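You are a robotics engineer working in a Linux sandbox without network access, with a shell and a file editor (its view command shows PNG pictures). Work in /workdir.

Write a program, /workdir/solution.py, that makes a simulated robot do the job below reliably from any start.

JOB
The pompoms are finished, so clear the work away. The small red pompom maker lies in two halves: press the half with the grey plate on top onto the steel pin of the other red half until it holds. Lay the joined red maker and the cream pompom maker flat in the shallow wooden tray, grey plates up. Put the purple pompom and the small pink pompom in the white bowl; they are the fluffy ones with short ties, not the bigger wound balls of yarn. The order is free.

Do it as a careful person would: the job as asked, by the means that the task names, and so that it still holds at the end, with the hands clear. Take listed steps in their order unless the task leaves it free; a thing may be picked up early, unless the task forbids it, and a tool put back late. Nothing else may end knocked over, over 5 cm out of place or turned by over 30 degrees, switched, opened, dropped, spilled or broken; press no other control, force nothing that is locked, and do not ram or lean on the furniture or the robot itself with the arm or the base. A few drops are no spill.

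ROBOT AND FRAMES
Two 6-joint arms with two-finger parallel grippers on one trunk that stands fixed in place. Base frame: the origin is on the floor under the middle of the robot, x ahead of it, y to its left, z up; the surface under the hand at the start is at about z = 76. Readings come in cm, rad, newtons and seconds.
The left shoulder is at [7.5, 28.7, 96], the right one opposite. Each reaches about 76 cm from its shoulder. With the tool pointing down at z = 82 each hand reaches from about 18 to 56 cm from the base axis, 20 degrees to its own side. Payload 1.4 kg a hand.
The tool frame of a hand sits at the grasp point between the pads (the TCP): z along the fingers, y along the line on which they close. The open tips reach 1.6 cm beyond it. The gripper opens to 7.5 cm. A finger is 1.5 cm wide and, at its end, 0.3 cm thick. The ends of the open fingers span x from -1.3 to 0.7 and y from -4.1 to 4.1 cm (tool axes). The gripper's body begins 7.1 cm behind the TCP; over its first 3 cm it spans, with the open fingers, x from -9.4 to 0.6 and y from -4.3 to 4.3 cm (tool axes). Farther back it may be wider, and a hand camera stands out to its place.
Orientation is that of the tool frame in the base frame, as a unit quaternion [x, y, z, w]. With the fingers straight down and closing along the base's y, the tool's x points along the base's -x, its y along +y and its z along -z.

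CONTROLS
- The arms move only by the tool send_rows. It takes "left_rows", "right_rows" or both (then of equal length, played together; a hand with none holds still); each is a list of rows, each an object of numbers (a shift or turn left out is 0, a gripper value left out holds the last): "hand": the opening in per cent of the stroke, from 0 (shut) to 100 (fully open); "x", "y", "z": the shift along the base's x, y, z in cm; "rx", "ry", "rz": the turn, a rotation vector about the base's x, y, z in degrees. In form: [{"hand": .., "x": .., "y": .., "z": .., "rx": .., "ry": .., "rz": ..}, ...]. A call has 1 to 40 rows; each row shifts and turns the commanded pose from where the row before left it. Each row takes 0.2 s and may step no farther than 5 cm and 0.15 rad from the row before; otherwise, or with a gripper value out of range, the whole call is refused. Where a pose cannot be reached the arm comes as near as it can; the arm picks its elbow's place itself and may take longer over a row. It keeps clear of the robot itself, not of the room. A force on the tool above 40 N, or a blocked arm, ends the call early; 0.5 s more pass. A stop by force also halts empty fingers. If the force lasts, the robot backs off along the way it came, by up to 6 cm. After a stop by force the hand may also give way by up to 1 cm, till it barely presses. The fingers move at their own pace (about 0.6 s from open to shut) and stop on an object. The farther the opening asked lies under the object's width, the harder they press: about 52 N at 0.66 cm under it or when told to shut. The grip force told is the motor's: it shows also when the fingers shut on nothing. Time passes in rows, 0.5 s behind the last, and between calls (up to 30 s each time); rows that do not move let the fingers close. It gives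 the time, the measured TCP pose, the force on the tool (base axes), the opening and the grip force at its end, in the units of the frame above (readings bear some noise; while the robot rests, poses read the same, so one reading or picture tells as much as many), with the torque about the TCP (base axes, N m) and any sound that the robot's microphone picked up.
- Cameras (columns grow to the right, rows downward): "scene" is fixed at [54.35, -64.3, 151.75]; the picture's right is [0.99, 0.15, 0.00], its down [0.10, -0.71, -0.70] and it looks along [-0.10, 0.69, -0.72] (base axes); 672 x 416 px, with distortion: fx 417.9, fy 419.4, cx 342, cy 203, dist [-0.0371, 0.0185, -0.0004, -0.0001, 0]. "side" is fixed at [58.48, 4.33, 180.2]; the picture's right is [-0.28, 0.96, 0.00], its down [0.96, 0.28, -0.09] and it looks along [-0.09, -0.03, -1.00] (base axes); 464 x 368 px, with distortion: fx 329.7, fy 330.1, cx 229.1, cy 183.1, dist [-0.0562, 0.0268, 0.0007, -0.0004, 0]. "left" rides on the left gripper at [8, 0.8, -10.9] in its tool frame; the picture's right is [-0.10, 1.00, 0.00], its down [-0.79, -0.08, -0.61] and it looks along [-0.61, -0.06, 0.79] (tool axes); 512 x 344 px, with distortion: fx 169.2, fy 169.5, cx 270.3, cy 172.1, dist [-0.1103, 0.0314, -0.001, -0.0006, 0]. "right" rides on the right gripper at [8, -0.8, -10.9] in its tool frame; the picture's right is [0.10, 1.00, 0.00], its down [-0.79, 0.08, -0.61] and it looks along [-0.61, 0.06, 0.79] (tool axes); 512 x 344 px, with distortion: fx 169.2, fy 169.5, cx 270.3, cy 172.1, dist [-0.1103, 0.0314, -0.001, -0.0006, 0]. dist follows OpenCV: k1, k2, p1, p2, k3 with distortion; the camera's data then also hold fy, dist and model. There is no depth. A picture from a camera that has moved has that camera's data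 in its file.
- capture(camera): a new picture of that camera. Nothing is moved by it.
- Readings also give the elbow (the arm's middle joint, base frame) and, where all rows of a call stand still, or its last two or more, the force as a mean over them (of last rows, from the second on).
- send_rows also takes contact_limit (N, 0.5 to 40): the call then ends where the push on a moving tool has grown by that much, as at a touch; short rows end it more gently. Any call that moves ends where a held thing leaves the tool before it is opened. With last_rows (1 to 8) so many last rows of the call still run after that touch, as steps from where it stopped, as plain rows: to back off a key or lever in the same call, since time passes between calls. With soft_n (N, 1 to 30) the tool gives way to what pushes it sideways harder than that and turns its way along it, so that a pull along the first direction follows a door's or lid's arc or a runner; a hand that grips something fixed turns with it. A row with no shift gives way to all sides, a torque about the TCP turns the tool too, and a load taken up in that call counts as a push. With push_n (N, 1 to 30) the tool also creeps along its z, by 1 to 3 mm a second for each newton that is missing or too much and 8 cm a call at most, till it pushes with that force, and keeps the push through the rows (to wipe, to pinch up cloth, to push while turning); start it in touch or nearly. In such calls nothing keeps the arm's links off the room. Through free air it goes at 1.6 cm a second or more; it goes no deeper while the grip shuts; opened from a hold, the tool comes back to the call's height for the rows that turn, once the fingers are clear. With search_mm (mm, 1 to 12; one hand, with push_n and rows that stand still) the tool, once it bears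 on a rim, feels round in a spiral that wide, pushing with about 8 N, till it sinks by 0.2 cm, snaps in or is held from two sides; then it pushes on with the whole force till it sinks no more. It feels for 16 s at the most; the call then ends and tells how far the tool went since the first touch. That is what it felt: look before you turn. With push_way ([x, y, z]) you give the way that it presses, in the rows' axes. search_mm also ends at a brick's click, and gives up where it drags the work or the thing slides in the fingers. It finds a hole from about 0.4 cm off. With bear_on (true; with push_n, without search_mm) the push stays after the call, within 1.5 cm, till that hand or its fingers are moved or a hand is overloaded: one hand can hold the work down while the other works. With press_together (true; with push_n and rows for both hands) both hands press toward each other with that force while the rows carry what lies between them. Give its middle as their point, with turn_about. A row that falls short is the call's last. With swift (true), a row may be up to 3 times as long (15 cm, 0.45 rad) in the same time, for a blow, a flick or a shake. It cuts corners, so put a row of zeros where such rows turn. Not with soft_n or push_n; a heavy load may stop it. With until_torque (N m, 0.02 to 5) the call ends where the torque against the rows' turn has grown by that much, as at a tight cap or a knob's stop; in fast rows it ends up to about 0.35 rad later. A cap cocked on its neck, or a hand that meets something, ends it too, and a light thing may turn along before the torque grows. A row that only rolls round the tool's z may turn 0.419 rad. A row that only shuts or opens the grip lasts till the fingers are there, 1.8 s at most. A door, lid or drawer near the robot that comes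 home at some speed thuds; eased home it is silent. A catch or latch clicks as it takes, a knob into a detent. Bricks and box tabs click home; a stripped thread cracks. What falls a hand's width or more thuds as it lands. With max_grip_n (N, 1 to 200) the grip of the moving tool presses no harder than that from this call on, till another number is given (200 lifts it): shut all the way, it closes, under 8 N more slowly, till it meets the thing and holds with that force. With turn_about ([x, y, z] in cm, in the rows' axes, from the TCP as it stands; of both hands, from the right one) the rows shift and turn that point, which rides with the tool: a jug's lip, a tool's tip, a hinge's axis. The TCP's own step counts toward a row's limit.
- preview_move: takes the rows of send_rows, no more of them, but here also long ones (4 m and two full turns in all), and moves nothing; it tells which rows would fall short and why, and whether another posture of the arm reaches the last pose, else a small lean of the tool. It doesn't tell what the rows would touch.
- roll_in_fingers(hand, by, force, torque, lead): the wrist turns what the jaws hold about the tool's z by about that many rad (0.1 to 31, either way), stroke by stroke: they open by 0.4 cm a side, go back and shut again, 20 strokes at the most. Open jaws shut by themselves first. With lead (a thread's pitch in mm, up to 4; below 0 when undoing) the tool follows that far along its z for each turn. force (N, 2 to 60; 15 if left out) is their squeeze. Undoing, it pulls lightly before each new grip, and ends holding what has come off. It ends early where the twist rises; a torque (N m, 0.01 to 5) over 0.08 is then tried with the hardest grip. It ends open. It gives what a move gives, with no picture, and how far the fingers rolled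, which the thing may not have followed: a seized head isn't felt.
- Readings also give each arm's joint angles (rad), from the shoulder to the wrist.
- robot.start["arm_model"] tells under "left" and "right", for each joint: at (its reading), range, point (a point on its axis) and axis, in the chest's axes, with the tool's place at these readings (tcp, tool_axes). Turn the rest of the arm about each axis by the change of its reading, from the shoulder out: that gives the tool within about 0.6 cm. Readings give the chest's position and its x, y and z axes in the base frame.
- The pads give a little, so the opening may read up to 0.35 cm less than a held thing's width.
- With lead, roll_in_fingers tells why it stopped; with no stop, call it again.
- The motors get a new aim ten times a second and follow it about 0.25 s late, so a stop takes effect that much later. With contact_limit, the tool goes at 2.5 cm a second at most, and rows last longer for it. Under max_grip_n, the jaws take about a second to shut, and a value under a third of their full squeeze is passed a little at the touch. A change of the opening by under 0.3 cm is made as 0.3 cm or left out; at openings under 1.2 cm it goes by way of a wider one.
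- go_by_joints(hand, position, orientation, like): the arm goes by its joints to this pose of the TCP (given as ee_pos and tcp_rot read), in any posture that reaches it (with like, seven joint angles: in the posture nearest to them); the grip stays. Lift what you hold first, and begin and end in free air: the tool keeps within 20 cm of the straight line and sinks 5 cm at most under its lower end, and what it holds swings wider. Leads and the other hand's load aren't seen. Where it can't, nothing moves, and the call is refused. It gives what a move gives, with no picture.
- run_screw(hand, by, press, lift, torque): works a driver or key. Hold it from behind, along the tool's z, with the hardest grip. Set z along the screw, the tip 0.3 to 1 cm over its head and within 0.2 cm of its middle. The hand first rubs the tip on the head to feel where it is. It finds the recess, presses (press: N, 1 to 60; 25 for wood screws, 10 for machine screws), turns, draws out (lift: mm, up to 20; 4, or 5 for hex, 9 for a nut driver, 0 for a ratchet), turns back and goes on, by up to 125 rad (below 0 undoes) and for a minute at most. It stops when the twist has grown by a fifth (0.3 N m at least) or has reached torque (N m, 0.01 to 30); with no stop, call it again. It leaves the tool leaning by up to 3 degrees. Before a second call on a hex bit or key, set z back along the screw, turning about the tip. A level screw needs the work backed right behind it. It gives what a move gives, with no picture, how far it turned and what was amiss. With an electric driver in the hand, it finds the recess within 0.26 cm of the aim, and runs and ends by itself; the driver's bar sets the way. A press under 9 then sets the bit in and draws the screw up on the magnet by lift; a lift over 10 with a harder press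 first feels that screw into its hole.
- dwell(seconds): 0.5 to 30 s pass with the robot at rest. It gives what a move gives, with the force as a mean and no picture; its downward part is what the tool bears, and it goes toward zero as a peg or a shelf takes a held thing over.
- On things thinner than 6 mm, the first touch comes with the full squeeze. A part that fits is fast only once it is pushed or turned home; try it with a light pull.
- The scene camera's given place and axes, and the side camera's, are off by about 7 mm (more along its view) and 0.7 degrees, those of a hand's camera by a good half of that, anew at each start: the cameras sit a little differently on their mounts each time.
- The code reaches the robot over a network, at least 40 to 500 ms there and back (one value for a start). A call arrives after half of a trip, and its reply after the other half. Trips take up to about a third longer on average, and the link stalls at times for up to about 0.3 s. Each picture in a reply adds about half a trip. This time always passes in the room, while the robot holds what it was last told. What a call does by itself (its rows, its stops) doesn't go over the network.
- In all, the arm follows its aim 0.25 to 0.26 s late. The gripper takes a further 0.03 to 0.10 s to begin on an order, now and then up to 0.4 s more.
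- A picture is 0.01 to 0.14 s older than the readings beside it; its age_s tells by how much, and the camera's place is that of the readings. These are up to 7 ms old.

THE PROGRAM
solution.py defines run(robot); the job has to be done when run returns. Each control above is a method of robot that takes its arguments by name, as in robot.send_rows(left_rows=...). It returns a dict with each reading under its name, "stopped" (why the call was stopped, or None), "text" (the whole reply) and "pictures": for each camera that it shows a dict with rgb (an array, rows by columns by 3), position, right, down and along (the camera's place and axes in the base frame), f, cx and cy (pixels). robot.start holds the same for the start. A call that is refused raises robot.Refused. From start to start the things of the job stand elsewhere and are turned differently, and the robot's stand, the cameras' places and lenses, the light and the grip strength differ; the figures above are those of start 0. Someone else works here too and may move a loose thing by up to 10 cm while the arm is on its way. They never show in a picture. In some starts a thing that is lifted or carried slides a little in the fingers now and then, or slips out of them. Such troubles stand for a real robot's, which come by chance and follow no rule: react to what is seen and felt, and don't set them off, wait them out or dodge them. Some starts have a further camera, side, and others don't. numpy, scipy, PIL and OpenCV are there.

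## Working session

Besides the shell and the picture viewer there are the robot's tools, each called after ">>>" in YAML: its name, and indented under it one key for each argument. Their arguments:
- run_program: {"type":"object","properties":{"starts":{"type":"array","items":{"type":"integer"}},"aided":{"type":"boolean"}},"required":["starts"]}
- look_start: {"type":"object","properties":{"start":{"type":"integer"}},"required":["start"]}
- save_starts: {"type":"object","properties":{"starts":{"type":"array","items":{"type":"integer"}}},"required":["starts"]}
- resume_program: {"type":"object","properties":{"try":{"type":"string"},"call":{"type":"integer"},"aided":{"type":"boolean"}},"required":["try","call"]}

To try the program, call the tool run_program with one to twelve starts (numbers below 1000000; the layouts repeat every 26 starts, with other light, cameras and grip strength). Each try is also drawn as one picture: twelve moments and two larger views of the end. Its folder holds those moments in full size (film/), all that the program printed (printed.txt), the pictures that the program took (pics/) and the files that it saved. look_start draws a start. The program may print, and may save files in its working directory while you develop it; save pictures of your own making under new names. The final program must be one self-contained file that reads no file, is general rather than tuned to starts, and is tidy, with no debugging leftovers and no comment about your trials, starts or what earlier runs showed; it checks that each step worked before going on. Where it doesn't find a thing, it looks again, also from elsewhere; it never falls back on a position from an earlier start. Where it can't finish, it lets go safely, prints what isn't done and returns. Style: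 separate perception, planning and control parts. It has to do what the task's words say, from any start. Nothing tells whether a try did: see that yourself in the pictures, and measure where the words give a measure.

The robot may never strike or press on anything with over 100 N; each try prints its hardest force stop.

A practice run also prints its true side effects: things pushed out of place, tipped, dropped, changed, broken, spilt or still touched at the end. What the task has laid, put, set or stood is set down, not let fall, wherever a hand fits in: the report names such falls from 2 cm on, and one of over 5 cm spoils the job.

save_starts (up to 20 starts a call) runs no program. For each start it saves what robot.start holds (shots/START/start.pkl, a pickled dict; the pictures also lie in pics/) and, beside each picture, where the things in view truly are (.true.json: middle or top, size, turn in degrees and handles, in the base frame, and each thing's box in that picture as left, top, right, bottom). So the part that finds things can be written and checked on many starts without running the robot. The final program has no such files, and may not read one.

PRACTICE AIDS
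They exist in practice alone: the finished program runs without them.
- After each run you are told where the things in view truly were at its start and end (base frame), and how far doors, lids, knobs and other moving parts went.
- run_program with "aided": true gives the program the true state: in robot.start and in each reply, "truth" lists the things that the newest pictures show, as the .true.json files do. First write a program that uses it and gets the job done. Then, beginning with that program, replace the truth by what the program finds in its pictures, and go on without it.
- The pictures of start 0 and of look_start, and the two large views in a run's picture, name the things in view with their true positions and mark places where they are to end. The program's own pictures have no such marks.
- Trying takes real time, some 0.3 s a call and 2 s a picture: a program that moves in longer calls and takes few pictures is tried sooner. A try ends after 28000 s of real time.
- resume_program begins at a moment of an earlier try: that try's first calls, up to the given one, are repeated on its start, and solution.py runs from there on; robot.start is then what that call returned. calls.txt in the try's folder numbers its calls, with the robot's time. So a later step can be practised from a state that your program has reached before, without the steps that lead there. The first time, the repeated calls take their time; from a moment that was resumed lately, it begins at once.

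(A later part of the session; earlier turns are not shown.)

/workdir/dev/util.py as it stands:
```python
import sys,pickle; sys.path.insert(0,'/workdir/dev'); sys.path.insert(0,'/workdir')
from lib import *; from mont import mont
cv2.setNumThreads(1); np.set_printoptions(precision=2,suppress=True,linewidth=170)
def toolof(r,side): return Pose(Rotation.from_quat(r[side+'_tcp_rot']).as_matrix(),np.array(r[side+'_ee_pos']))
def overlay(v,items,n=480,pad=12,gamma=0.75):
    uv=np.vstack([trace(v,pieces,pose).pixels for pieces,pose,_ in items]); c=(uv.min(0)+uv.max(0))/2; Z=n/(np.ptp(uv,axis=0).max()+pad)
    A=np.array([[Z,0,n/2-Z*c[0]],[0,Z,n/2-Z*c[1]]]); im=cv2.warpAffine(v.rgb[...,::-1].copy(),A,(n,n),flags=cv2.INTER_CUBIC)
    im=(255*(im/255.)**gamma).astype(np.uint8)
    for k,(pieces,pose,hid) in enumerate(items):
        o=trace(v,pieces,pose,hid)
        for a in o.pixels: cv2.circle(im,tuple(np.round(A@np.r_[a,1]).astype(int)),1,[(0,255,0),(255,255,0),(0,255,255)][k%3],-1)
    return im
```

```bash
cd /workdir && cat src/f_job.py
```

```text
# ========================================================================================================= the job

MAKER_GRIP, POMPOM_GRIP, PRESS = 60.0, 8.0, 34.0
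MOST_ATTEMPTS = 9
PIN_AIMS = [(0.0, 0.0), (0.0, 0.0), (0.2, 0.0), (-0.2, 0.0), (0.0, 0.2), (0.0, -0.2)]


def is_near(pose, other):
    return length(pose.pos - other.pos) < 3.0 and length(rotation_vector(pose.rot @ other.rot.T)) < 0.3


class Job:
    def __init__(self, robot):
        self.robot = robot
        self.arms = {side: Arm(robot, side) for side in SIDES}
        self.reaches = {side: arm.reach for side, arm in self.arms.items()}
        self.cameras = [name for name in ("scene", "side") if name in robot.start["pictures"]]
        self.scene = Scene([reach.base for reach in self.reaches.values()])
        self.world = self.scene.world
        self.attempts = Counter()
        self.grasp, self.shunned = None, []

    def use(self, side):
        """The arm of this side, with the other one out of its way."""
        for other in SIDES:
            if other != side:
                self.arms[other].park(self.world)
        return self.arms.get(side)

    # ---- looking

    def survey(self, needed):
        """Look over the table with the arms out of the way; seek with the hands what is needed and does not show."""
        self.use(None)
        missing = self.scene.survey({name: self.robot.capture(camera=name)["pictures"][name] for name in self.cameras})
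        for kind in needed:
            if kind in missing:
                self.seek(kind)

    def visit(self, place):
        side, tool = plan_look(self.reaches, self.world, place)
        arm = self.use(side)
        arm.travel(tool, self.world)
        return arm

    def seek(self, kind):
        """Look for a thing in its home, where it last was, and then all over the table."""
        if kind in HOMES and self.check(kind):
            return
        for place in ([self.world[kind].pos] if kind in self.world else []) + LOOKOUTS:
            if self.scene.discover(self.visit(place).look(), kind):
                return
        if kind is PIN_HALF:
            self.scene.merge_halves(self.world[PLATE_HALF], joined=False)
            raise Setback("the pin half can only lie under the other one")
        if kind is RED_MAKER:
            self.scene.part_halves(self.world[kind])
        raise Setback(f"the {kind.name} is not to be seen")

    def watch(self, arm):
        """A picture from the hand, in which any load is checked, and the parts of it that the load hides."""
        view, kind = arm.look(), arm.load
        if not kind:
            return view, ()
        if not arm.grips(kind):
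            raise Setback(f"the {kind.name} is not in the hand")
        if kind.form == "maker":
            arm.hold = find_hold(view, kind, arm.hold)
        return view, cover(view, kind, arm.load_pose)

    def sight(self, arm, kind):
        """Find the thing from close by, level the hand by it, and correct the places of its neighbours."""
        view, hidden = self.watch(arm)
        sighting = self.scene.sight(view, kind, hidden)
        if sighting is None:
            return None
        if is_half_only(kind, sighting.pose, TABLE_Z):
            self.scene.part_halves(sighting.pose.shifted(JOINED_LIFT * UP))
            raise Setback("the red halves have come apart")
        self.scene.correct(kind, sighting.pose)
        if kind.form != "pompom":
            view.level(sighting.turn)
            arm.level(sighting.turn)
        self.scene.sight_neighbours(view, (kind, arm.load), hidden)
        return view

    def inspect(self, arm, kind):
        """The view in which the hand has found the thing; if need be, from a step back."""
        view, spot = self.sight(arm, kind), arm.pose
        if view is None:
            arm.travel(spot.shifted(3.0 * UP - 7.0 * arm.forward), self.world)
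            view = self.sight(arm, kind)
            if view is None:
                self.scene.doubt(kind)
                raise Setback(f"the {kind.name} is not where it was seen")
            arm.travel(spot, self.world)
        return view

    def check(self, *kinds):
        """Look down into the home of these things, and tell whether they all lie there as they should."""
        home = HOMES[kinds[0]]
        view = self.inspect(self.visit(self.world[home].pos), home)
        for kind in kinds:
            self.scene.take_stock(view, kind)
        if any(kind not in self.scene.things for kind in kinds):
            raise Setback("the red halves have come apart")
        return all(kind in self.scene.stowed for kind in kinds)

    # ---- taking and putting

    def hover_over(self, errand):
        """Bring a hand over the thing, planning anew after each close look till it is where the plan wants it."""
        kind, arm = errand.kind, None
        for _ in range(5):
            transfer = errand.plan(self.reaches, self.world, self.shunned, arm and arm.pose.shifted(-HOVER * UP))
            if transfer.side is None:
                break
            self.grasp = self.world[kind] @ transfer.hold
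            hover = self.grasp.shifted(HOVER * UP)
            if arm is self.arms[transfer.side] and is_near(arm.pose, hover):
                return arm, transfer.hold
            arm = self.use(transfer.side)
            arm.open()
            arm.travel(hover, self.world)
            self.inspect(arm, kind)
        raise Setback(f"there is no good way to take the {kind.name}")

    def close_in(self, errand):
        """Bring an open hand close over the thing, and give the arm and the pose to which it has to sink."""
        kind = errand.kind
        arm, hold = self.hover_over(errand)
        for _ in range(3):
            expected = self.world[kind]
            arm.approach((expected @ hold).shifted((2 * kind.grip_height + 0.5) * UP), leeway=0.5)
            self.inspect(arm, kind)
            if apart(self.world[kind], expected) > 1.8 or abs(wrap(self.world[kind].yaw - expected.yaw)) > 0.3:
                raise Setback(f"the {kind.name} has moved")
            if apart(self.world[kind], expected) < 0.3:
                break
        grasp = self.world[kind] @ hold
        arm.approach(grasp.shifted((arm.pose.pos[2] - grasp.pos[2]) * UP), tolerance=0.2)
        return arm, grasp

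    def take(self, errand):
        kind = errand.kind
        arm, grasp = self.close_in(errand)
        if arm.lower(grasp):
            arm.relax()
        arm.shut(MAKER_GRIP if kind.form == "maker" else POMPOM_GRIP)
        if not arm.grips(kind):
            raise Setback(f"the fingers have missed the {kind.name}")
        arm.load, arm.hold = kind, self.world[kind].inverse() @ arm.pose
        arm.rise(2.3)
        self.watch(arm)
        return arm

    def carry(self, arm, errand):
        """Bring the load over its berth, planning anew after each close look, and give the placement."""
        for visit in range(5):
            berths = errand.berths(self.world)
            placement = plan_placement(arm.reach, self.world, arm.load, arm.hold, berths, arm.pose if visit else None)
            if placement.tool is None:
                break
            top = self.world[berths.host](berths.host.height * UP)[2] if berths.host else TABLE_Z
            hover = placement.tool.shifted((top + 1.8 - placement.berth.pos[2]) * UP)
            if berths.host is PIN_HALF:
                hover = hover.shifted(3.5 * np.cross(hover.rot[:, 1], UP))
            if visit and is_near(arm.pose, hover):
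                return placement
            arm.travel(hover, self.world)
            if berths.host:
                self.inspect(arm, berths.host)
            else:
                self.watch(arm)
        raise Setback(f"there is no good way to put the {arm.load.name} down")

    def let_go(self, arm):
        kind, pose = arm.load, arm.load_pose
        self.scene.place(kind, Pose.flat(*(pose(kind.middle) - kind.middle), pose.yaw))
        arm.relax()
        arm.open(loose_opening(kind))
        arm.rise(HOVER)
        arm.open()

    def put(self, arm, errand):
        """Set the load down in its berth. A maker is lowered till it is borne, and not left on anything higher."""
        for _ in range(3):
            berth = self.carry(arm, errand)
            tool, hold = berth.tool, arm.hold
            above = tool.shifted((arm.pose.pos[2] - tool.pos[2]) * UP)
            arm.approach(above, tolerance=0.35)
            arm.lower(tool.shifted(1.5 * UP), step=0.8)
            if errand.kind.form == "maker":
                self.watch(arm)
                tool = tool @ hold.inverse() @ arm.hold
            arm.lower(tool.shifted(-1.5 * (errand.kind.form == "maker") * UP))
            if errand.taker or arm.pose.pos[2] < tool.pos[2] + (1.2 if errand.kind.form == "maker" else 2.5):
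                return self.let_go(arm)
            arm.rise(above.pos[2] - arm.pose.pos[2])
        raise Setback(f"something is in the way of the {errand.kind.name}")

    # ---- joining

    def measure_join(self, arm, aim=(0.0, 0.0)):
        """How far the held half is off its aim, which is given from the pin of the half beneath it."""
        match = find_beneath(self.watch(arm)[0], self.world[PIN_HALF], arm.load_pose)
        if match.score < 0.3:
            raise Setback("the pin half does not show under the hand")
        self.world[PIN_HALF] = Pose.flat(*match.pose.pos, match.pose.yaw)
        return apart(self.world[PIN_HALF] @ Pose.flat(*aim, 0), arm.load_pose)

    def over_pin(self, arm, aim, height):
        """The tool pose that has the held half in line with the pin half, so high above it."""
        pin = self.world[PIN_HALF]
        yaw = np.pi * round(wrap(arm.load_pose.yaw - pin.yaw) / np.pi)
        return pin @ Pose.flat(*aim, height, yaw) @ arm.hold

    def thread(self, arm):
        """Lower the held half on to the pin till that has gone in. Where it stays on the tip or beside it, aim anew."""
        arm.approach(self.over_pin(arm, PIN_AIMS[0], PIN_TOP + 1.7), tolerance=0.2, leeway=0.5)
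        for aim in PIN_AIMS:
            arm.lower(self.over_pin(arm, aim, PIN_TOP + 0.5))
            arm.approach(self.over_pin(arm, aim, PIN_TOP + 0.5), tolerance=0.2, leeway=0.3)
            for _ in range(5):
                if self.measure_join(arm, aim) < 0.12:
                    break
                arm.approach(self.over_pin(arm, aim, PIN_TOP + 0.5), tolerance=0.08, leeway=0.3)
            arm.lower(self.over_pin(arm, aim, 0.0), step=0.2)
            lift = arm.load_pose.pos[2] - self.world[PIN_HALF].pos[2]
            if lift < JOINED_LIFT + 0.25 and self.measure_join(arm) < 0.45:
                return
            arm.rise(PIN_TOP + 0.7 - lift)
        raise Setback("the pin does not go in")

    def join(self, arm, errand):
        """Press the held half on to the pin, and lift both if they snap together. Else leave them, to be pressed."""
        self.carry(arm, errand)
        arm.heard_snap = False
        self.thread(arm)
        arm.press_down(PRESS)
        pin = self.world[PIN_HALF]
        arm.load, arm.hold = RED_MAKER, Pose.flat(0, 0, JOINED_LIFT) @ arm.hold
        self.scene.merge_halves(pin, joined=arm.heard_snap)
        if not self.scene.joined:
            self.let_go(arm)
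            raise Setback("the halves have not snapped together")
        arm.rise(2.5)
        arm.approach(arm.pose.shifted(3.5 * arm.forward), tolerance=0.5, leeway=0.6)
        if is_left_behind(self.watch(arm)[0], pin, arm.load_pose):
            arm.load, arm.hold = PLATE_HALF, Pose.flat(0, 0, -JOINED_LIFT) @ arm.hold
            self.scene.part_halves(arm.load_pose)
            self.scene.place(PIN_HALF, pin)
            raise Setback("the halves do not hold together")

    def press_home(self):
        """Press on the upper half's plate with the shut fingertips. If twice nothing snaps, it was home already."""
        arm, touch = self.close_in(Press())
        arm.shut(MAKER_GRIP)
        arm.heard_snap = False
        if not arm.lower(touch.shifted(-1.2 * UP)):
            raise Setback("the fingertips have missed the plate")
        arm.press_down(PRESS)
        self.attempts[Press] += 1
        self.scene.joined = arm.heard_snap or self.attempts[Press] > 1
        arm.rise(HOVER)
        arm.open()

    # ---- the whole

    def choose(self, kind):
        """The next errand for this thing. Where there seems to be none, look closely and think again."""
        for _ in range(2):
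            errand = choose_errand(self.reaches, self.world, kind, self.scene.bareness, self.shunned)
            if errand:
                return errand
            self.inspect(self.visit(self.world[kind].pos), kind)
        raise Setback(f"the {kind.name} is out of reach")

    def advance(self, kind):
        """Take one thing a step on: to its goal, or to where that can be reached from."""
        self.survey([TRAY, PLATE_HALF, PIN_HALF] if kind is PLATE_HALF else [HOMES[kind], kind])
        if kind is RED_MAKER and not self.scene.joined:
            return self.press_home()
        if kind in self.scene.stowed or self.scene.seems_home(kind) and self.check(kind):
            return
        errand = self.choose(kind)
        arm = self.take(errand)
        if errand.kind is PLATE_HALF and not errand.taker:
            self.join(arm, errand)
            errand = choose_onward(self.reaches, arm.side, self.world, RED_MAKER, arm.hold, self.scene.bareness)
        self.put(arm, errand)
        if not errand.taker and not self.check(errand.kind):
            raise Setback(f"the {errand.kind.name} does not lie in the {HOMES[errand.kind].name}")

    def recover(self, arm):
        """Set down what the hand still holds, and lift it clear."""
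        with suppress(Setback):
            if arm.load:
                self.watch(arm)
                self.put(arm, Errand(arm.load, arm.reach, self.scene.bareness))
        with suppress(Setback):
            if arm.load and arm.opening > EMPTY_OPENING:
                arm.lower(arm.pose.shifted((TABLE_Z - 1.0 - arm.load_pose.pos[2]) * UP), step=0.6)
            if arm.load:
                self.let_go(arm)
        with suppress(Setback):
            arm.relax()
            if arm.pose.pos[2] < TABLE_Z + HOVER:
                arm.open(min(FULL_OPENING, arm.opening + 2.0))
                arm.rise(HOVER)
            arm.open()

    def attempt(self, step, *arguments):
        """Run a step. After a setback, free the hands and shun the grasp that led to it."""
        self.grasp = None
        try:
            step(*arguments)
        except Setback as setback:
            print(f"Looking again: {setback}.")
            self.shunned += [self.grasp] if self.grasp else []
            for arm in self.arms.values():
                self.recover(arm)

    def review(self):
        """Look whether all that was put away still lies there."""
        self.survey([])
        for home in (TRAY, BOWL):
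            if self.scene.contents(home):
                self.check(*self.scene.contents(home))

    def open_tasks(self):
        return [kind for kind in self.scene.loose if kind is not PIN_HALF and self.attempts[kind] < MOST_ATTEMPTS]

    def work(self):
        while self.open_tasks():
            kind = self.open_tasks()[0]
            self.attempts[kind] += 1
            self.attempt(self.advance, kind)
            if not self.open_tasks():
                self.attempt(self.review)
        self.attempt(self.use, None)

    def report(self):
        for kind in self.scene.loose:
            if kind is PLATE_HALF:
                print("Not done: the red halves are not joined and not in the tray.")
            elif kind in HOMES:
                print(f"Not done: the {kind.name} is not in the {HOMES[kind].name}.")
        if not self.scene.loose:
            print("Done: both makers lie in the tray and both pompoms in the bowl.")


def run(robot):
    job = Job(robot)
    job.work()
    job.report()
```

```bash
cd /workdir && ls runs | tail -15; ls runs/028_start88625 runs/028_start88625/pics | head -80; cat dev/show.py; cat dev/trace.py
```

```text
027_start84
027_start89
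027_start96
028_start193173
028_start267532
028_start420416
028_start424621
028_start435507
028_start49672
028_start611166
028_start633770
028_start793664
028_start799521
028_start88625
028_start903407
runs/028_start88625:
calls.txt
film
film.png
log.pkl
moves.txt
pics
printed.txt
solution.py
trace.txt

runs/028_start88625/pics:
000_left.json
000_left.png
000_right.json
000_right.png
000_scene.json
000_scene.png
000_side.json
000_side.png
006_scene.json
006_scene.png
007_side.json
007_side.png
010_right.json
010_right.png
015_right.json
015_right.png
040_right.json
040_right.png
042_right.json
042_right.png
055_right.json
055_right.png
060_right.json
060_right.png
068_right.json
068_right.png
089_right.json
089_right.png
113_right.json
113_right.png
133_right.json
133_right.png
155_right.json
155_right.png
156_right.json
156_right.png
159_right.json
159_right.png
163_right.json
163_right.png
185_scene.json
185_scene.png
186_side.json
186_side.png
190_right.json
190_right.png
195_right.json
195_right.png
219_right.json
219_right.png
221_right.json
221_right.png
233_right.json
233_right.png
242_right.json
242_right.png
252_right.json
252_right.png
258_right.json
258_right.png
279_right.json
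279_right.png
289_right.json
289_right.png
292_right.json
292_right.png
295_right.json
295_right.png
"""show.py run idx... : raw pictures (upright) side by side"""
from util import *
import glob
def load(run): return pickle.load(open(glob.glob(f'/workdir/runs/{run}*/log.pkl')[0],'rb'))
KINDS={'pin':PIN_HALF,'half':PLATE_HALF,'red':RED_MAKER,'cream':CREAM_MAKER,'tray':TRAY,'bowl':BOWL,'purple':PURPLE_POMPOM,'pink':PINK_POMPOM}
def viewof(e): return View(e['picture'],Pose(*e['tool'])@Pose(*e['mount']),Pose(*e['tool']),e['opening'],e.get('wood'),e.get('doubt',0.05)) if 'tool' in e else View(e['picture'],camera_pose(e['picture']))
if __name__=='__main__':
    L=load(sys.argv[1]); ims=[]
    for i in map(int,sys.argv[2:]):
        im=L[i]['picture']['rgb'][...,::-1].copy(); im=cv2.resize(im,(768,516),interpolation=cv2.INTER_CUBIC); cv2.putText(im,f'p{i}',(5,20),0,0.7,(0,255,0),2); ims.append(im)
    while len(ims)%2: ims.append(np.zeros_like(ims[0]))
    cv2.imwrite('/workdir/v/s.png',np.vstack([np.hstack(ims[k:k+2]) for k in range(0,len(ims),2)]))


# ---------------------------------------------------------------- dev tracing
import pickle, time, traceback, sys
np.set_printoptions(precision=2, suppress=True, linewidth=200)
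LOG = []; TRUTH = {}; CALLS = [0]; TRACE = open('trace.txt', 'w')
def say(*a): print(*a, file=TRACE, flush=True)
def _truth(r):
    for t in r.get('truth') or []:
        n = t['name']; k = None
        if n == 'pompom maker' and t['size'][0] < 8: k = 'pin'
        elif n == 'pompom maker half' and t['size'][0] < 8: k = 'half'
        elif n == 'pompom maker half' and t['size'][0] < 10.5: k = 'cream'
        elif n == 'wooden tray' and 'centre' in t: k = 'tray'
        elif n == 'bowl': k = 'bowl'
        elif n == 'pompom':
            c = np.array(t['corners']); k = 'purple' if np.linalg.norm(c[0] - c[2]) > 5.4 else 'pink'
        if k: TRUTH[k] = t
KEY = {PIN_HALF: 'pin', PLATE_HALF: 'half', RED_MAKER: 'pin', CREAM_MAKER: 'cream', TRAY: 'tray', BOWL: 'bowl', PURPLE_POMPOM: 'purple', PINK_POMPOM: 'pink'}
SHORT = {**KEY, RED_MAKER: 'red'}
def _tp(kind):
    t = TRUTH.get(KEY[kind])
    return np.array(t.get('centre', t.get('top'))) if t else None
def _te(kind, pose):
    t = _tp(kind)
    return '' if t is None else f'err {(pose.pos - t)[:2].round(1)}'
class Spy:
    def __init__(s, robot): s.r = robot; s.start = robot.start; s.Refused = robot.Refused
    def capture(s, camera):
        r = s.r.capture(camera=camera); CALLS[0] += 1; TRUTH.clear() if camera != 'side' else None; _truth(r)
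        LOG.append(dict(call=CALLS[0], camera=camera, picture=r['pictures'][camera], truth=dict(TRUTH))); return r
    def send_rows(s, **kw):
        r = s.r.send_rows(**kw); CALLS[0] += 1
        extra = [l for l in r['text'].split('\n') if l and not l.startswith(('left_', 'right_', 'chest', 'time_s', 'left joints', 'right joints', 'truth', 'stops so far'))]
        if extra: say(f'   #{CALLS[0]} TEXT', [e[:260] for e in extra])
        return r
    def go_by_joints(s, **kw):
        try: r = s.r.go_by_joints(**kw)
        except Exception as e: say('   GO REFUSED', str(e)[:200]); raise
        CALLS[0] += 1; say(f'   #{CALLS[0]} GO', kw['position'], r[kw['hand'] + '_ee_pos'], r['stopped']); return r
    def __getattr__(s, n): return getattr(s.r, n)
def _wrap(owner, name, after):
    f = getattr(owner, name) if isinstance(owner, type) else owner[name]
    def g(*a, **k):
        out = f(*a, **k); after(out, *a, **k); return out
    setattr(owner, name, g) if isinstance(owner, type) else owner.__setitem__(name, g)
MOVES = open('moves.txt', 'w')
def _sent(arm, what):
    r = arm.reading; s = arm.side
    print(CALLS[0], s[0], what, 'pos', arm.pose.pos, 'lag', arm.lag, np.degrees(rotation_vector(arm.pose.rot @ arm.command.rot.T)).round(1), 'F', r[s + '_contact_force'], 'w', arm.opening, r[s + '_grip_force'], 't', r['time_s'], file=MOVES, flush=True)
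def _caller():
    f = sys._getframe(3); n = []
    while f and len(n) < 2:
        if f.f_code.co_name not in ('g', 'nudge', '<lambda>'): n.append(f.f_code.co_name)
        f = f.f_back
    return '<'.join(n)
_wrap(Arm, 'follow', lambda o, arm, p, stride: _sent(arm, _caller()))
_wrap(Arm, 'open', lambda o, arm, *a: _sent(arm, 'open'))
_wrap(Arm, 'look', lambda v, arm: LOG[-1].update(tool=(v.tool.rot, v.tool.pos), mount=(arm.mount.rot, arm.mount.pos), wood=arm.wood, doubt=v.tilt_doubt, opening=arm.opening, load=arm.load and SHORT[arm.load], hold=arm.hold and (arm.hold.rot, arm.hold.pos), world={SHORT[k]: (p.rot, p.pos) for k, p in JOB[0].world.items()}))
G = globals(); JOB = []
def _at(): return f'   #{CALLS[0]} p{len(LOG)-1}'
def _near(o, v, kind, e, *a):
    if sys._getframe(3).f_code.co_name == 'sight_neighbours': return
    say(_at(), 'see', SHORT[kind], 'NONE' if o is None else f'{o.score:.2f} s{o.seen_share:.1f} {o.pose.pos} d {(o.pose.pos - e.pos).round(1)} tilt {np.degrees(rotation_vector(o.turn))[:2].round(1)} {_te(kind, o.pose)}')
_wrap(G, 'find_near', _near)
_correct = Scene.correct
def _corr(sc, kind, pose):
    if sys._getframe(1).f_code.co_name == 'sight_neighbours' and length(pose.pos - sc.world[kind].pos) > 1.5: say(_at(), 'nb ', SHORT[kind], f'{pose.pos} d {(pose.pos - sc.world[kind].pos).round(1)} {_te(kind, pose)}')
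    _correct(sc, kind, pose)
Scene.correct = _corr
def _hold(o, v, kind, h):
    if o is None or length(o.pos - h.pos) > 0.01: say(_at(), 'hold', SHORT[kind], 'NONE' if o is None else f'{o.inverse().pos} d {o.inverse().pos - h.inverse().pos} turn {np.degrees(rotation_vector(o.rot.T @ h.rot)).round(1)}')
_wrap(G, 'find_hold', _hold)
def _beneath(m, v, pin, plate):
    rel = m.pose.inverse() @ plate; t = (_tp(PLATE_HALF) - _tp(PIN_HALF)) if 'pin' in TRUTH and 'half' in TRUTH else None
    say(_at(), f'beneath {m.score:.2f} rel {uprighting(m.pose.normal) @ m.pose.rot @ rel.pos} tilt {np.degrees(m.pose.normal[:2]).round(1)} toolz {v.tool.pos[2]:.2f} true {t} tilt {TRUTH.get("half", {}).get("tilt")}')
_wrap(G, 'find_beneath', _beneath)
def _hangs(o, view, pin, maker):
    say(_at(), 'left behind', o, 'table %.2f' % share_at(view, view.project(pin(lathe([(1.2, 1.5), (1.6, 1.5), (2.0, 1.5)]))), "red", cover(view, RED_MAKER, maker), unseen=-1), 'true', (_tp(PLATE_HALF) - _tp(PIN_HALF)) if 'pin' in TRUTH and 'half' in TRUTH else None)
_wrap(G, 'is_left_behind', _hangs)
_wrap(G, 'find_in_bowl', lambda o, v, kind, b: say(_at(), 'inbowl', SHORT[kind], o and f'{(o.pos - b.pos).round(1)} {_te(kind, o)}'))
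_wrap(Scene, 'survey', lambda o, sc, pics: say(f'#{CALLS[0]} p{len(LOG)-1} SURVEY', ' '.join(f'{SHORT[k]}:' + ('MISSING' if k in o else f'{sc.world[k].pos[:2].round(1)}' + ('' if _tp(k) is None else f'e{length((sc.world[k].pos - _tp(k))[:2]):.1f}')) for k in [TRAY, BOWL] + sc.loose), {n: sc.camera_error(n)[:2].round(1).tolist() for n in pics}))
_wrap(Scene, 'discover', lambda o, sc, v, kind: say(_at(), 'discover', SHORT[kind], o and sc.world[kind].pos))
_wrap(G, 'choose_errand', lambda o, r, w, kind, *b: say('ERRAND', SHORT[kind], o and (SHORT[o.kind], 'relay' if o.taker else 'direct')))
_wrap(G, 'choose_onward', lambda o, *a: say('ONWARD', 'relay' if o.taker else 'direct'))
_wrap(Job, 'hover_over', lambda o, job, e: say(f'   #{CALLS[0]} grasp', o[0].side, f'lean {np.degrees(np.arccos(-o[1].rot[2, 2])):.0f} az {np.degrees(heading((job.world[e.kind] @ o[1]).rot[:, 1])) - 90:.0f}'))
_wrap(Job, 'carry', lambda o, job, arm, e: say(f'   #{CALLS[0]} place {o.berth.pos} cost {o.cost:.1f} lean {np.degrees(np.arccos(-o.tool.rot[2, 2])):.0f}'))
_wrap(Job, 'thread', lambda o, job, arm: say(f'   #{CALLS[0]} threaded True {(job.world[PIN_HALF].inverse() @ arm.load_pose).pos}'))
_wrap(Job, 'check', lambda o, job, *k: say(f'   #{CALLS[0]} CHECK', [SHORT[x] for x in k], o))
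_wrap(Arm, 'shut', lambda o, arm, f: say(f'   #{CALLS[0]} shut w {arm.opening} F {arm.reading[arm.side + "_grip_force"]}'))
_wrap(Arm, 'lower', lambda o, arm, t, **k: (o or length(arm.pose.pos - t.pos) > 0.35) and say(f'   #{CALLS[0]} lowered, borne {o} off {arm.pose.pos - t.pos} lag {arm.lag[2]:.1f}'))
_wrap(Arm, 'press_down', lambda o, arm, f: say(f'   #{CALLS[0]} pressed snap={arm.heard_snap} z {arm.pose.pos[2]}'))
_wrap(Job, '__init__', lambda o, job, r: JOB.append(job))
_si = Setback.__init__
def _setback(self, *a): _si(self, *a); say(f'   #{CALLS[0]} SETBACK', *a)
Setback.__init__ = _setback
_run = run
def run(robot):
    t0 = time.process_time()
    try: _run(Spy(robot))
    except Exception: traceback.print_exc(file=sys.stdout)
    finally: pickle.dump(LOG, open('log.pkl', 'wb')); print('calls', CALLS[0], 'pictures', len(LOG), 'time', max(a.reading['time_s'] for a in JOB[0].arms.values()) if JOB else 0, 'cpu %.0f' % (time.process_time() - t0))
```

```bash
cd /workdir && sed -n 1,70p runs/028_start88625/trace.txt | cut -c1-220
```

```text
#5 p1 SURVEY tray:[33.5 30.5] bowl:[ 60.7 -20.3] half:[ 36.3 -12.4] pin:[28.3  2.8] cream:[52.5  5.8] purple:[61.4 -0.6] pink:[48.9 19.8] {'scene': [0.0, 0.0], 'side': [0.0, 0.0]}
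ERRAND half ('half', 'direct')
   #7 p2 see half 0.86 s1.0 [ 35.48 -11.1   75.95] d [-0.8  1.3 -0. ] tilt [-0.2 -0. ] 
   #7 grasp right lean 0 az 87
   #12 p3 see half 0.91 s1.0 [ 35.28 -11.24  75.65] d [-0.2 -0.1 -0.3] tilt [-1.  0.] 
   #29 lowered, borne True off [-0.1  -0.03  0.06] lag 1.6
   #31 shut w 4.49 F 57.9
   #33 p4 hold half [-0.06  0.02  2.05] d [0.13 0.14 0.06] turn [-0.6 -1.1  0.2]
   #35 p5 see pin 0.95 s0.8 [26.84  4.51 76.06] d [-1.   1.1  0.1] tilt [-0.1  0.2] 
   #35 place [26.84  4.51 77.76] cost 0.6 lean 1
   #46 p6 beneath 0.77 rel [-0.16  0.3   3.  ] tilt [ 0.1 -0.1] toolz 81.25 true None tilt None
   #51 p7 beneath 0.72 rel [-0.15  0.1   2.8 ] tilt [ 0.1 -0.1] toolz 81.08 true None tilt None
   #58 p8 beneath 0.75 rel [-0.   -0.05  3.07] tilt [-0.  -0.1] toolz 81.33 true None tilt None
   #72 lowered, borne True off [0.05 0.11 2.21] lag 1.8
   #76 p9 beneath 0.77 rel [0.03 0.02 3.17] tilt [ 0.  -0.3] toolz 81.40 true None tilt None
   #91 lowered, borne True off [0.15 0.15 2.22] lag 1.9
   #92 lowered, borne False off [-0.58 -0.78  0.03] lag -0.8
   #97 p10 beneath 0.76 rel [0.14 0.2  3.12] tilt [-0.  -0.4] toolz 81.33 true None tilt None
   #111 lowered, borne True off [0.07 0.09 2.24] lag 1.8
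   #112 lowered, borne False off [-0.08 -0.38 -0.04] lag -0.8
   #115 p11 beneath 0.74 rel [-0.05 -0.12  3.27] tilt [-0.  -0.1] toolz 81.47 true None tilt None
   #134 lowered, borne True off [-0.06  0.06  1.47] lag 1.9
   #135 p12 beneath 0.00 rel [-0.23 -0.05  1.48] tilt [0. 0.] toolz 79.68 true None tilt None
   #135 SETBACK the pin half does not show under the hand
   #138 place [33. -3. 76.] cost 1.0 lean 1
   #152 lowered, borne True off [0.08 0.02 1.19] lag 1.8
#162 p17 SURVEY tray:[32.7 31.8] bowl:[ 59.8 -19.1] half:[33.1 -3. ] pin:[27.2  4.2] cream:[51.6  7. ] purple:[60.5  0.7] pink:[48. 21.] {'scene': [0.0, 0.0], 'side': [-0.8, 1.3]}
ERRAND half ('half', 'direct')
   #165 p18 see half 0.89 s1.0 [33.09 -2.74 75.81] d [0.  0.2 0.1] tilt [-1.1 -0.9] 
   #165 grasp right lean 0 az 45
   #170 p19 see half 0.92 s1.0 [32.98 -2.82 75.8 ] d [-0.1 -0.1 -0. ] tilt [-0.7  0. ] 
   #188 lowered, borne True off [0.06 0.16 0.09] lag 1.7
   #190 shut w 4.49 F 57.7
   #192 p20 hold half [-0.02  0.02  1.91] d [ 0.05  0.15 -0.04] turn [0.2 0.1 0.1]
   #194 p21 see pin 0.95 s0.8 [26.49  4.09 76.16] d [-0.7  0.   0.1] tilt [-0.   0.3] 
   #194 place [26.49  4.09 77.86] cost 0.5 lean 1
   #205 p22 beneath 0.74 rel [-0.16  0.24  2.86] tilt [ 0.  -0.2] toolz 81.04 true None tilt None
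   #213 p23 beneath 0.69 rel [-0.13  0.02  2.88] tilt [ 0.  -0.1] toolz 81.15 true None tilt None
   #223 p24 beneath 0.80 rel [0.09 0.14 3.4 ] tilt [-0.1 -0.4] toolz 81.55 true None tilt None
   #228 p25 beneath 0.77 rel [-0.04 -0.03  3.19] tilt [ 0.1 -0.2] toolz 81.39 true None tilt None
   #247 lowered, borne True off [-0.02  0.08  1.37] lag 1.9
   #248 p26 beneath 0.58 rel [-0.03  0.04  1.51] tilt [-0.1 -0. ] toolz 79.57 true None tilt None
   #248 threaded True [-0.    0.05  1.51]
   #253 TEXT ['heard: snap']
   #254 pressed snap=True z 79.63
   #258 p27 left behind False table 0.00 true None
ONWARD relay
   #260 place [36.  6. 76.] cost 1.4 lean 1
   #276 lowered, borne True off [0.23 0.25 1.25] lag 2.1
#285 p31 SURVEY tray:[32.7 31.8] bowl:[ 59.8 -19.1] red:[36.3  6.3] cream:[51.6  7. ] purple:[60.5  0.7] pink:[48.1 21. ] {'scene': [0.0, 0.0], 'side': [-0.8, 1.3]}
ERRAND red ('red', 'direct')
   #287 p32 see red 0.76 s1.0 [37.09  4.94 75.73] d [ 0.8 -1.3 -0. ] tilt [1.4 1.7] 
   #287 p32 nb  pink [47.   18.83 76.99] d [-1.1 -2.2  1. ] 
   #287 grasp left lean 0 az -34
   #291 p33 see red 0.81 s1.0 [37.08  4.79 75.75] d [-0.  -0.1  0. ] tilt [-0.1  0.9] 
   #306 shut w 4.52 F 57.9
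   #308 p34 hold red [-0.77 -0.16  1.98] d [-0.25 -0.15 -0.01] turn [ 2.2 -1.4  0. ]
   #310 p35 see tray 0.84 s0.5 [33.14 32.42 75.71] d [ 0.8  1.3 -0.3] tilt [-0.8 -1.2] 
   #310 place [34.34 38.3  76.11] cost 0.2 lean 3
   #326 lowered, borne True off [0.15 0.12 1.27] lag 1.2
   #332 p37 see tray 0.88 s0.9 [33.29 31.74 75.71] d [ 0.1 -0.7 -0. ] tilt [-0.9 -0.7] 
   #332 p37 see red 0.79 s1.0 [34.73 37.4  75.83] d [-0.  0.  0.] tilt [0.1 0.1] 
   #332 CHECK ['red'] True
#335 p39 SURVEY tray:[33.3 31.7] bowl:[ 59.8 -19.1] cream:[51.7  7.1] purple:[60.5  0.7] pink:[48. 21.] {'scene': [0.0, 0.0], 'side': [-0.8, 1.3]}
ERRAND cream ('cream', 'direct')
   #338 p40 see cream 0.75 s1.0 [52.17  5.45 76.  ] d [ 0.5 -1.6 -0. ] tilt [ 0.5 -0.2] 
   #338 grasp left lean 15 az 81
   #342 p41 see cream 0.68 s1.0 [52.16  5.65 75.85] d [-0.   0.2 -0.2] tilt [-0.1 -0. ] 
   #357 shut w 6.47 F 58.6
   #360 p42 hold cream [-0.76 -0.08  1.96] d [ 0.06  0.05 -0.02] turn [0.8 0.4 0.3]
```

```bash
cd /workdir/dev && python3 show.py 028_start88625 8 11 12 26 && cat ../src/e_control.py
```

```text
# ========================================================================================================= control

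EMPTY_OPENING = 0.3


class Setback(Exception):
    """A step has not worked out, so the job has to look again and try anew."""


class OutOfReach(Setback):
    """The arm has not got as far as it was told to."""


def steps_between(start, goal, stride):
    shift, turn = goal.pos - start.pos, rotation_vector(goal.rot @ start.rot.T)
    count = 1 + int(max(length(shift) / stride, length(turn) / 0.13))
    return [start.turned(rotation(turn * step / count)).shifted(shift * step / count) for step in range(1, count + 1)]


def row_between(start, goal):
    step = np.r_[goal.pos - start.pos, np.degrees(rotation_vector(goal.rot @ start.rot.T))]
    return dict(zip(("x", "y", "z", "rx", "ry", "rz"), step.tolist()))


class Arm:
    """One arm. Its joints are soft, so it is steered by its readings; its camera shows how far these are tilted.

    The aim is the commanded pose as the robot has it. Pose and command are turned by the skew that the camera shows.
    """

    def __init__(self, robot, side):
        self.robot, self.side = robot, side
        self.reach = Reach(robot.start, side)
        self.reading = robot.start
        self.skew = np.eye(3)
        self.aim = self.pose
        picture = robot.start["pictures"].get(side) or self.picture()
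        self.mount = find_mount(picture, self.pose, self.opening)
        self.wood = View(picture, self.pose @ self.mount, self.pose, self.opening).wood
        self.rest = self.reach.pose(24.0, 0.75 * np.sign(self.reach.base[1]), TABLE_Z + 22, 0.3)
        self.load, self.hold = None, None
        self.heard_snap = False

    @property
    def pose(self):
        rot = Rotation.from_quat(self.reading[f"{self.side}_tcp_rot"]).as_matrix()
        return Pose(self.skew @ rot, np.array(self.reading[f"{self.side}_ee_pos"], float))

    @property
    def command(self):
        return self.aim.turned(self.skew)

    @property
    def lag(self):
        return self.pose.pos - self.aim.pos

    @property
    def push(self):
        """How hard the hand presses down, as the lag that this would take at middle reach."""
        return (self.lag[2] - 0.6 * self.reach.sag(self.pose.pos)) * self.reach.stiffness(self.pose.pos)

    @property
    def opening(self):
        return self.reading[f"{self.side}_grip_width"]

    @property
    def force(self):
        return np.array(self.reading[f"{self.side}_contact_force"], float)

    @property
    def load_pose(self):
        return self.pose @ self.hold.inverse()

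    @property
    def forward(self):
        """The level direction in which the camera looks."""
        return np.cross(self.pose.rot[:, 1], UP)

    def grips(self, kind):
        """Whether the shut fingers stand as far apart as this thing keeps them."""
        return abs(self.opening - 2 * kind.radius) < 0.6 if kind.form == "maker" else self.opening > EMPTY_OPENING

    def picture(self):
        return self.robot.capture(camera=self.side)["pictures"][self.side]

    def look(self):
        """A picture from the hand. Past the plate half too little shows to tell the tilt better than it is known."""
        doubt = 0.01 if self.load is PLATE_HALF else 0.025 if self.reach.skews else 0.05
        return View(self.picture(), self.pose @ self.mount, self.pose, self.opening, self.wood, doubt)

    def level(self, turn):
        """Take the tool to be turned so much from where it was thought to be."""
        self.skew = turn @ self.skew
        self.reach.skews.append(self.reach.level_axes(self.pose.pos) @ rotation_vector(self.skew))

    def send(self, rows, **options):
        try:
            self.reading = self.robot.send_rows(**{f"{self.side}_rows": rows}, **options)
        except self.robot.Refused as refusal:
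            raise Setback(f"a move of the {self.side} arm was refused: {refusal}") from refusal
        self.heard_snap |= "snap" in self.reading["text"]
        if self.reading["stopped"]:
            self.aim = self.pose.turned(self.skew.T)
            raise Setback(f"the {self.side} arm was stopped: {self.reading['stopped']}")
        if "out of reach" in self.reading["text"]:
            self.aim_anew()
            raise OutOfReach(f"the {self.side} arm has fallen short")

    def aim_anew(self):
        """After a call has ended early, the commanded pose may not be known. Set it to where the hand is."""
        self.aim = self.pose.turned(self.skew.T)
        position, orientation, joints = (self.reading[f"{self.side}_{name}"]
                                         for name in ("ee_pos", "tcp_rot", "joint angles"))
        with suppress(self.robot.Refused):
            self.reading = self.robot.go_by_joints(hand=self.side, position=position, orientation=orientation,
                                                   like=joints)

    def follow(self, poses, stride):
        aims = [self.aim]
        for pose in poses:
            aims += steps_between(aims[-1], self.reach.confine(pose.turned(self.skew.T)), stride)
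        for first in range(0, len(aims) - 1, 40):
            part = aims[first:first + 41]
            self.send([row_between(*pair) for pair in zip(part, part[1:])])
            self.aim = part[-1]

    def nudge(self, shift, turn=(0.0, 0.0, 0.0)):
        self.follow([self.command.turned(rotation(turn)).shifted(shift)], stride=1.2)

    def relax(self):
        """Bring the command to where the hand is, so that it no longer presses on anything."""
        self.follow([self.pose], stride=1.2)

    def miss(self, target):
        return target.pos - self.pose.pos, rotation_vector(target.rot @ self.pose.rot.T)

    def approach(self, target, tolerance=0.25, leeway=0.35):
        """Go to a pose close by in short steps, till the readings agree with it; in height, within the leeway."""
        for _ in range(9 + int(length(target.pos - self.pose.pos))):
            shift, turn = self.miss(target)
            shift[2] *= abs(shift[2]) > leeway
            if length(shift) < tolerance and length(turn) < 0.02:
                break
            self.nudge(shift * min(0.85, 2.0 / length(shift)), 0.8 * turn)
            if self.push > 2.3 or self.lag[2] < -4.5 or length(self.lag[:2]) > 3.0:
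                self.relax()
                raise Setback(f"the {self.side} arm does not follow")

    def rise(self, height):
        goal = self.pose.pos[2] + height
        for _ in range(3):
            if self.pose.pos[2] < goal - 0.3 and self.lag[2] > -3.0:
                self.nudge((goal - self.pose.pos[2] + max(self.lag[2] + 0.6, 0.0)) * UP)

    def lower(self, target, step=0.3):
        """Sink to the target in short steps that hold the course; tell whether something bore the hand before that."""
        for _ in range(20 + int(2 * length(target.pos - self.pose.pos) / step)):
            shift, turn = self.miss(target)
            if shift[2] > -0.05:
                return False
            if self.push > 1.6:
                break
            steering = 0.5 * (self.push < 0.9)
            down = np.clip(-shift[2], 0.15, step) + 0.4 * max(-self.lag[2], 0.0)
            self.nudge(np.r_[steering * shift[:2].clip(-0.4, 0.4), -down], steering * turn)
        return True

    def press_down(self, most):
        """Press harder step by step, on the spot, till something snaps or slides or the force is reached; ease off."""
        spot = self.pose
        with suppress(Setback):
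            while not self.heard_snap and length(self.force) < most and self.push < 12:
                shift, turn = self.miss(spot)
                if length(shift[:2]) > 0.7 or shift[2] > 1.8:
                    break
                self.nudge(np.r_[0.7 * shift[:2], -0.5 / self.reach.stiffness(spot.pos)], 0.7 * turn)
        self.relax()

    def travel(self, goal, world):
        """Swing over to the goal, clear of all things but no higher than that takes, and let the arm settle."""
        self.skew = self.reach.skew(goal.pos)
        points = hand_points(self.opening)
        if self.load:
            points = np.vstack([points, self.hold.inverse()(body_points(self.load))])
        route = plan_route(self.reach, self.pose, goal, points, without(world, self.load), 2.3 if self.load else 4.0)
        self.follow(route + 5 * route[-1:], stride=2.2)

    def park(self, world):
        if apart(self.pose, self.rest) > 4:
            self.travel(self.rest, world)
            shift, turn = self.miss(self.command)
            if length(shift) > 1.0 or length(turn) > 0.04:
                self.aim_anew()

    def open(self, width=FULL_OPENING):
        self.load, self.hold = None, None
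        if self.opening < width - 0.2:
            self.send([{"hand": 100 * width / FULL_OPENING}], max_grip_n=200)

    def shut(self, force):
        self.send([{"hand": 0}, {"x": 0.0}, {"x": 0.0}], max_grip_n=force)
```

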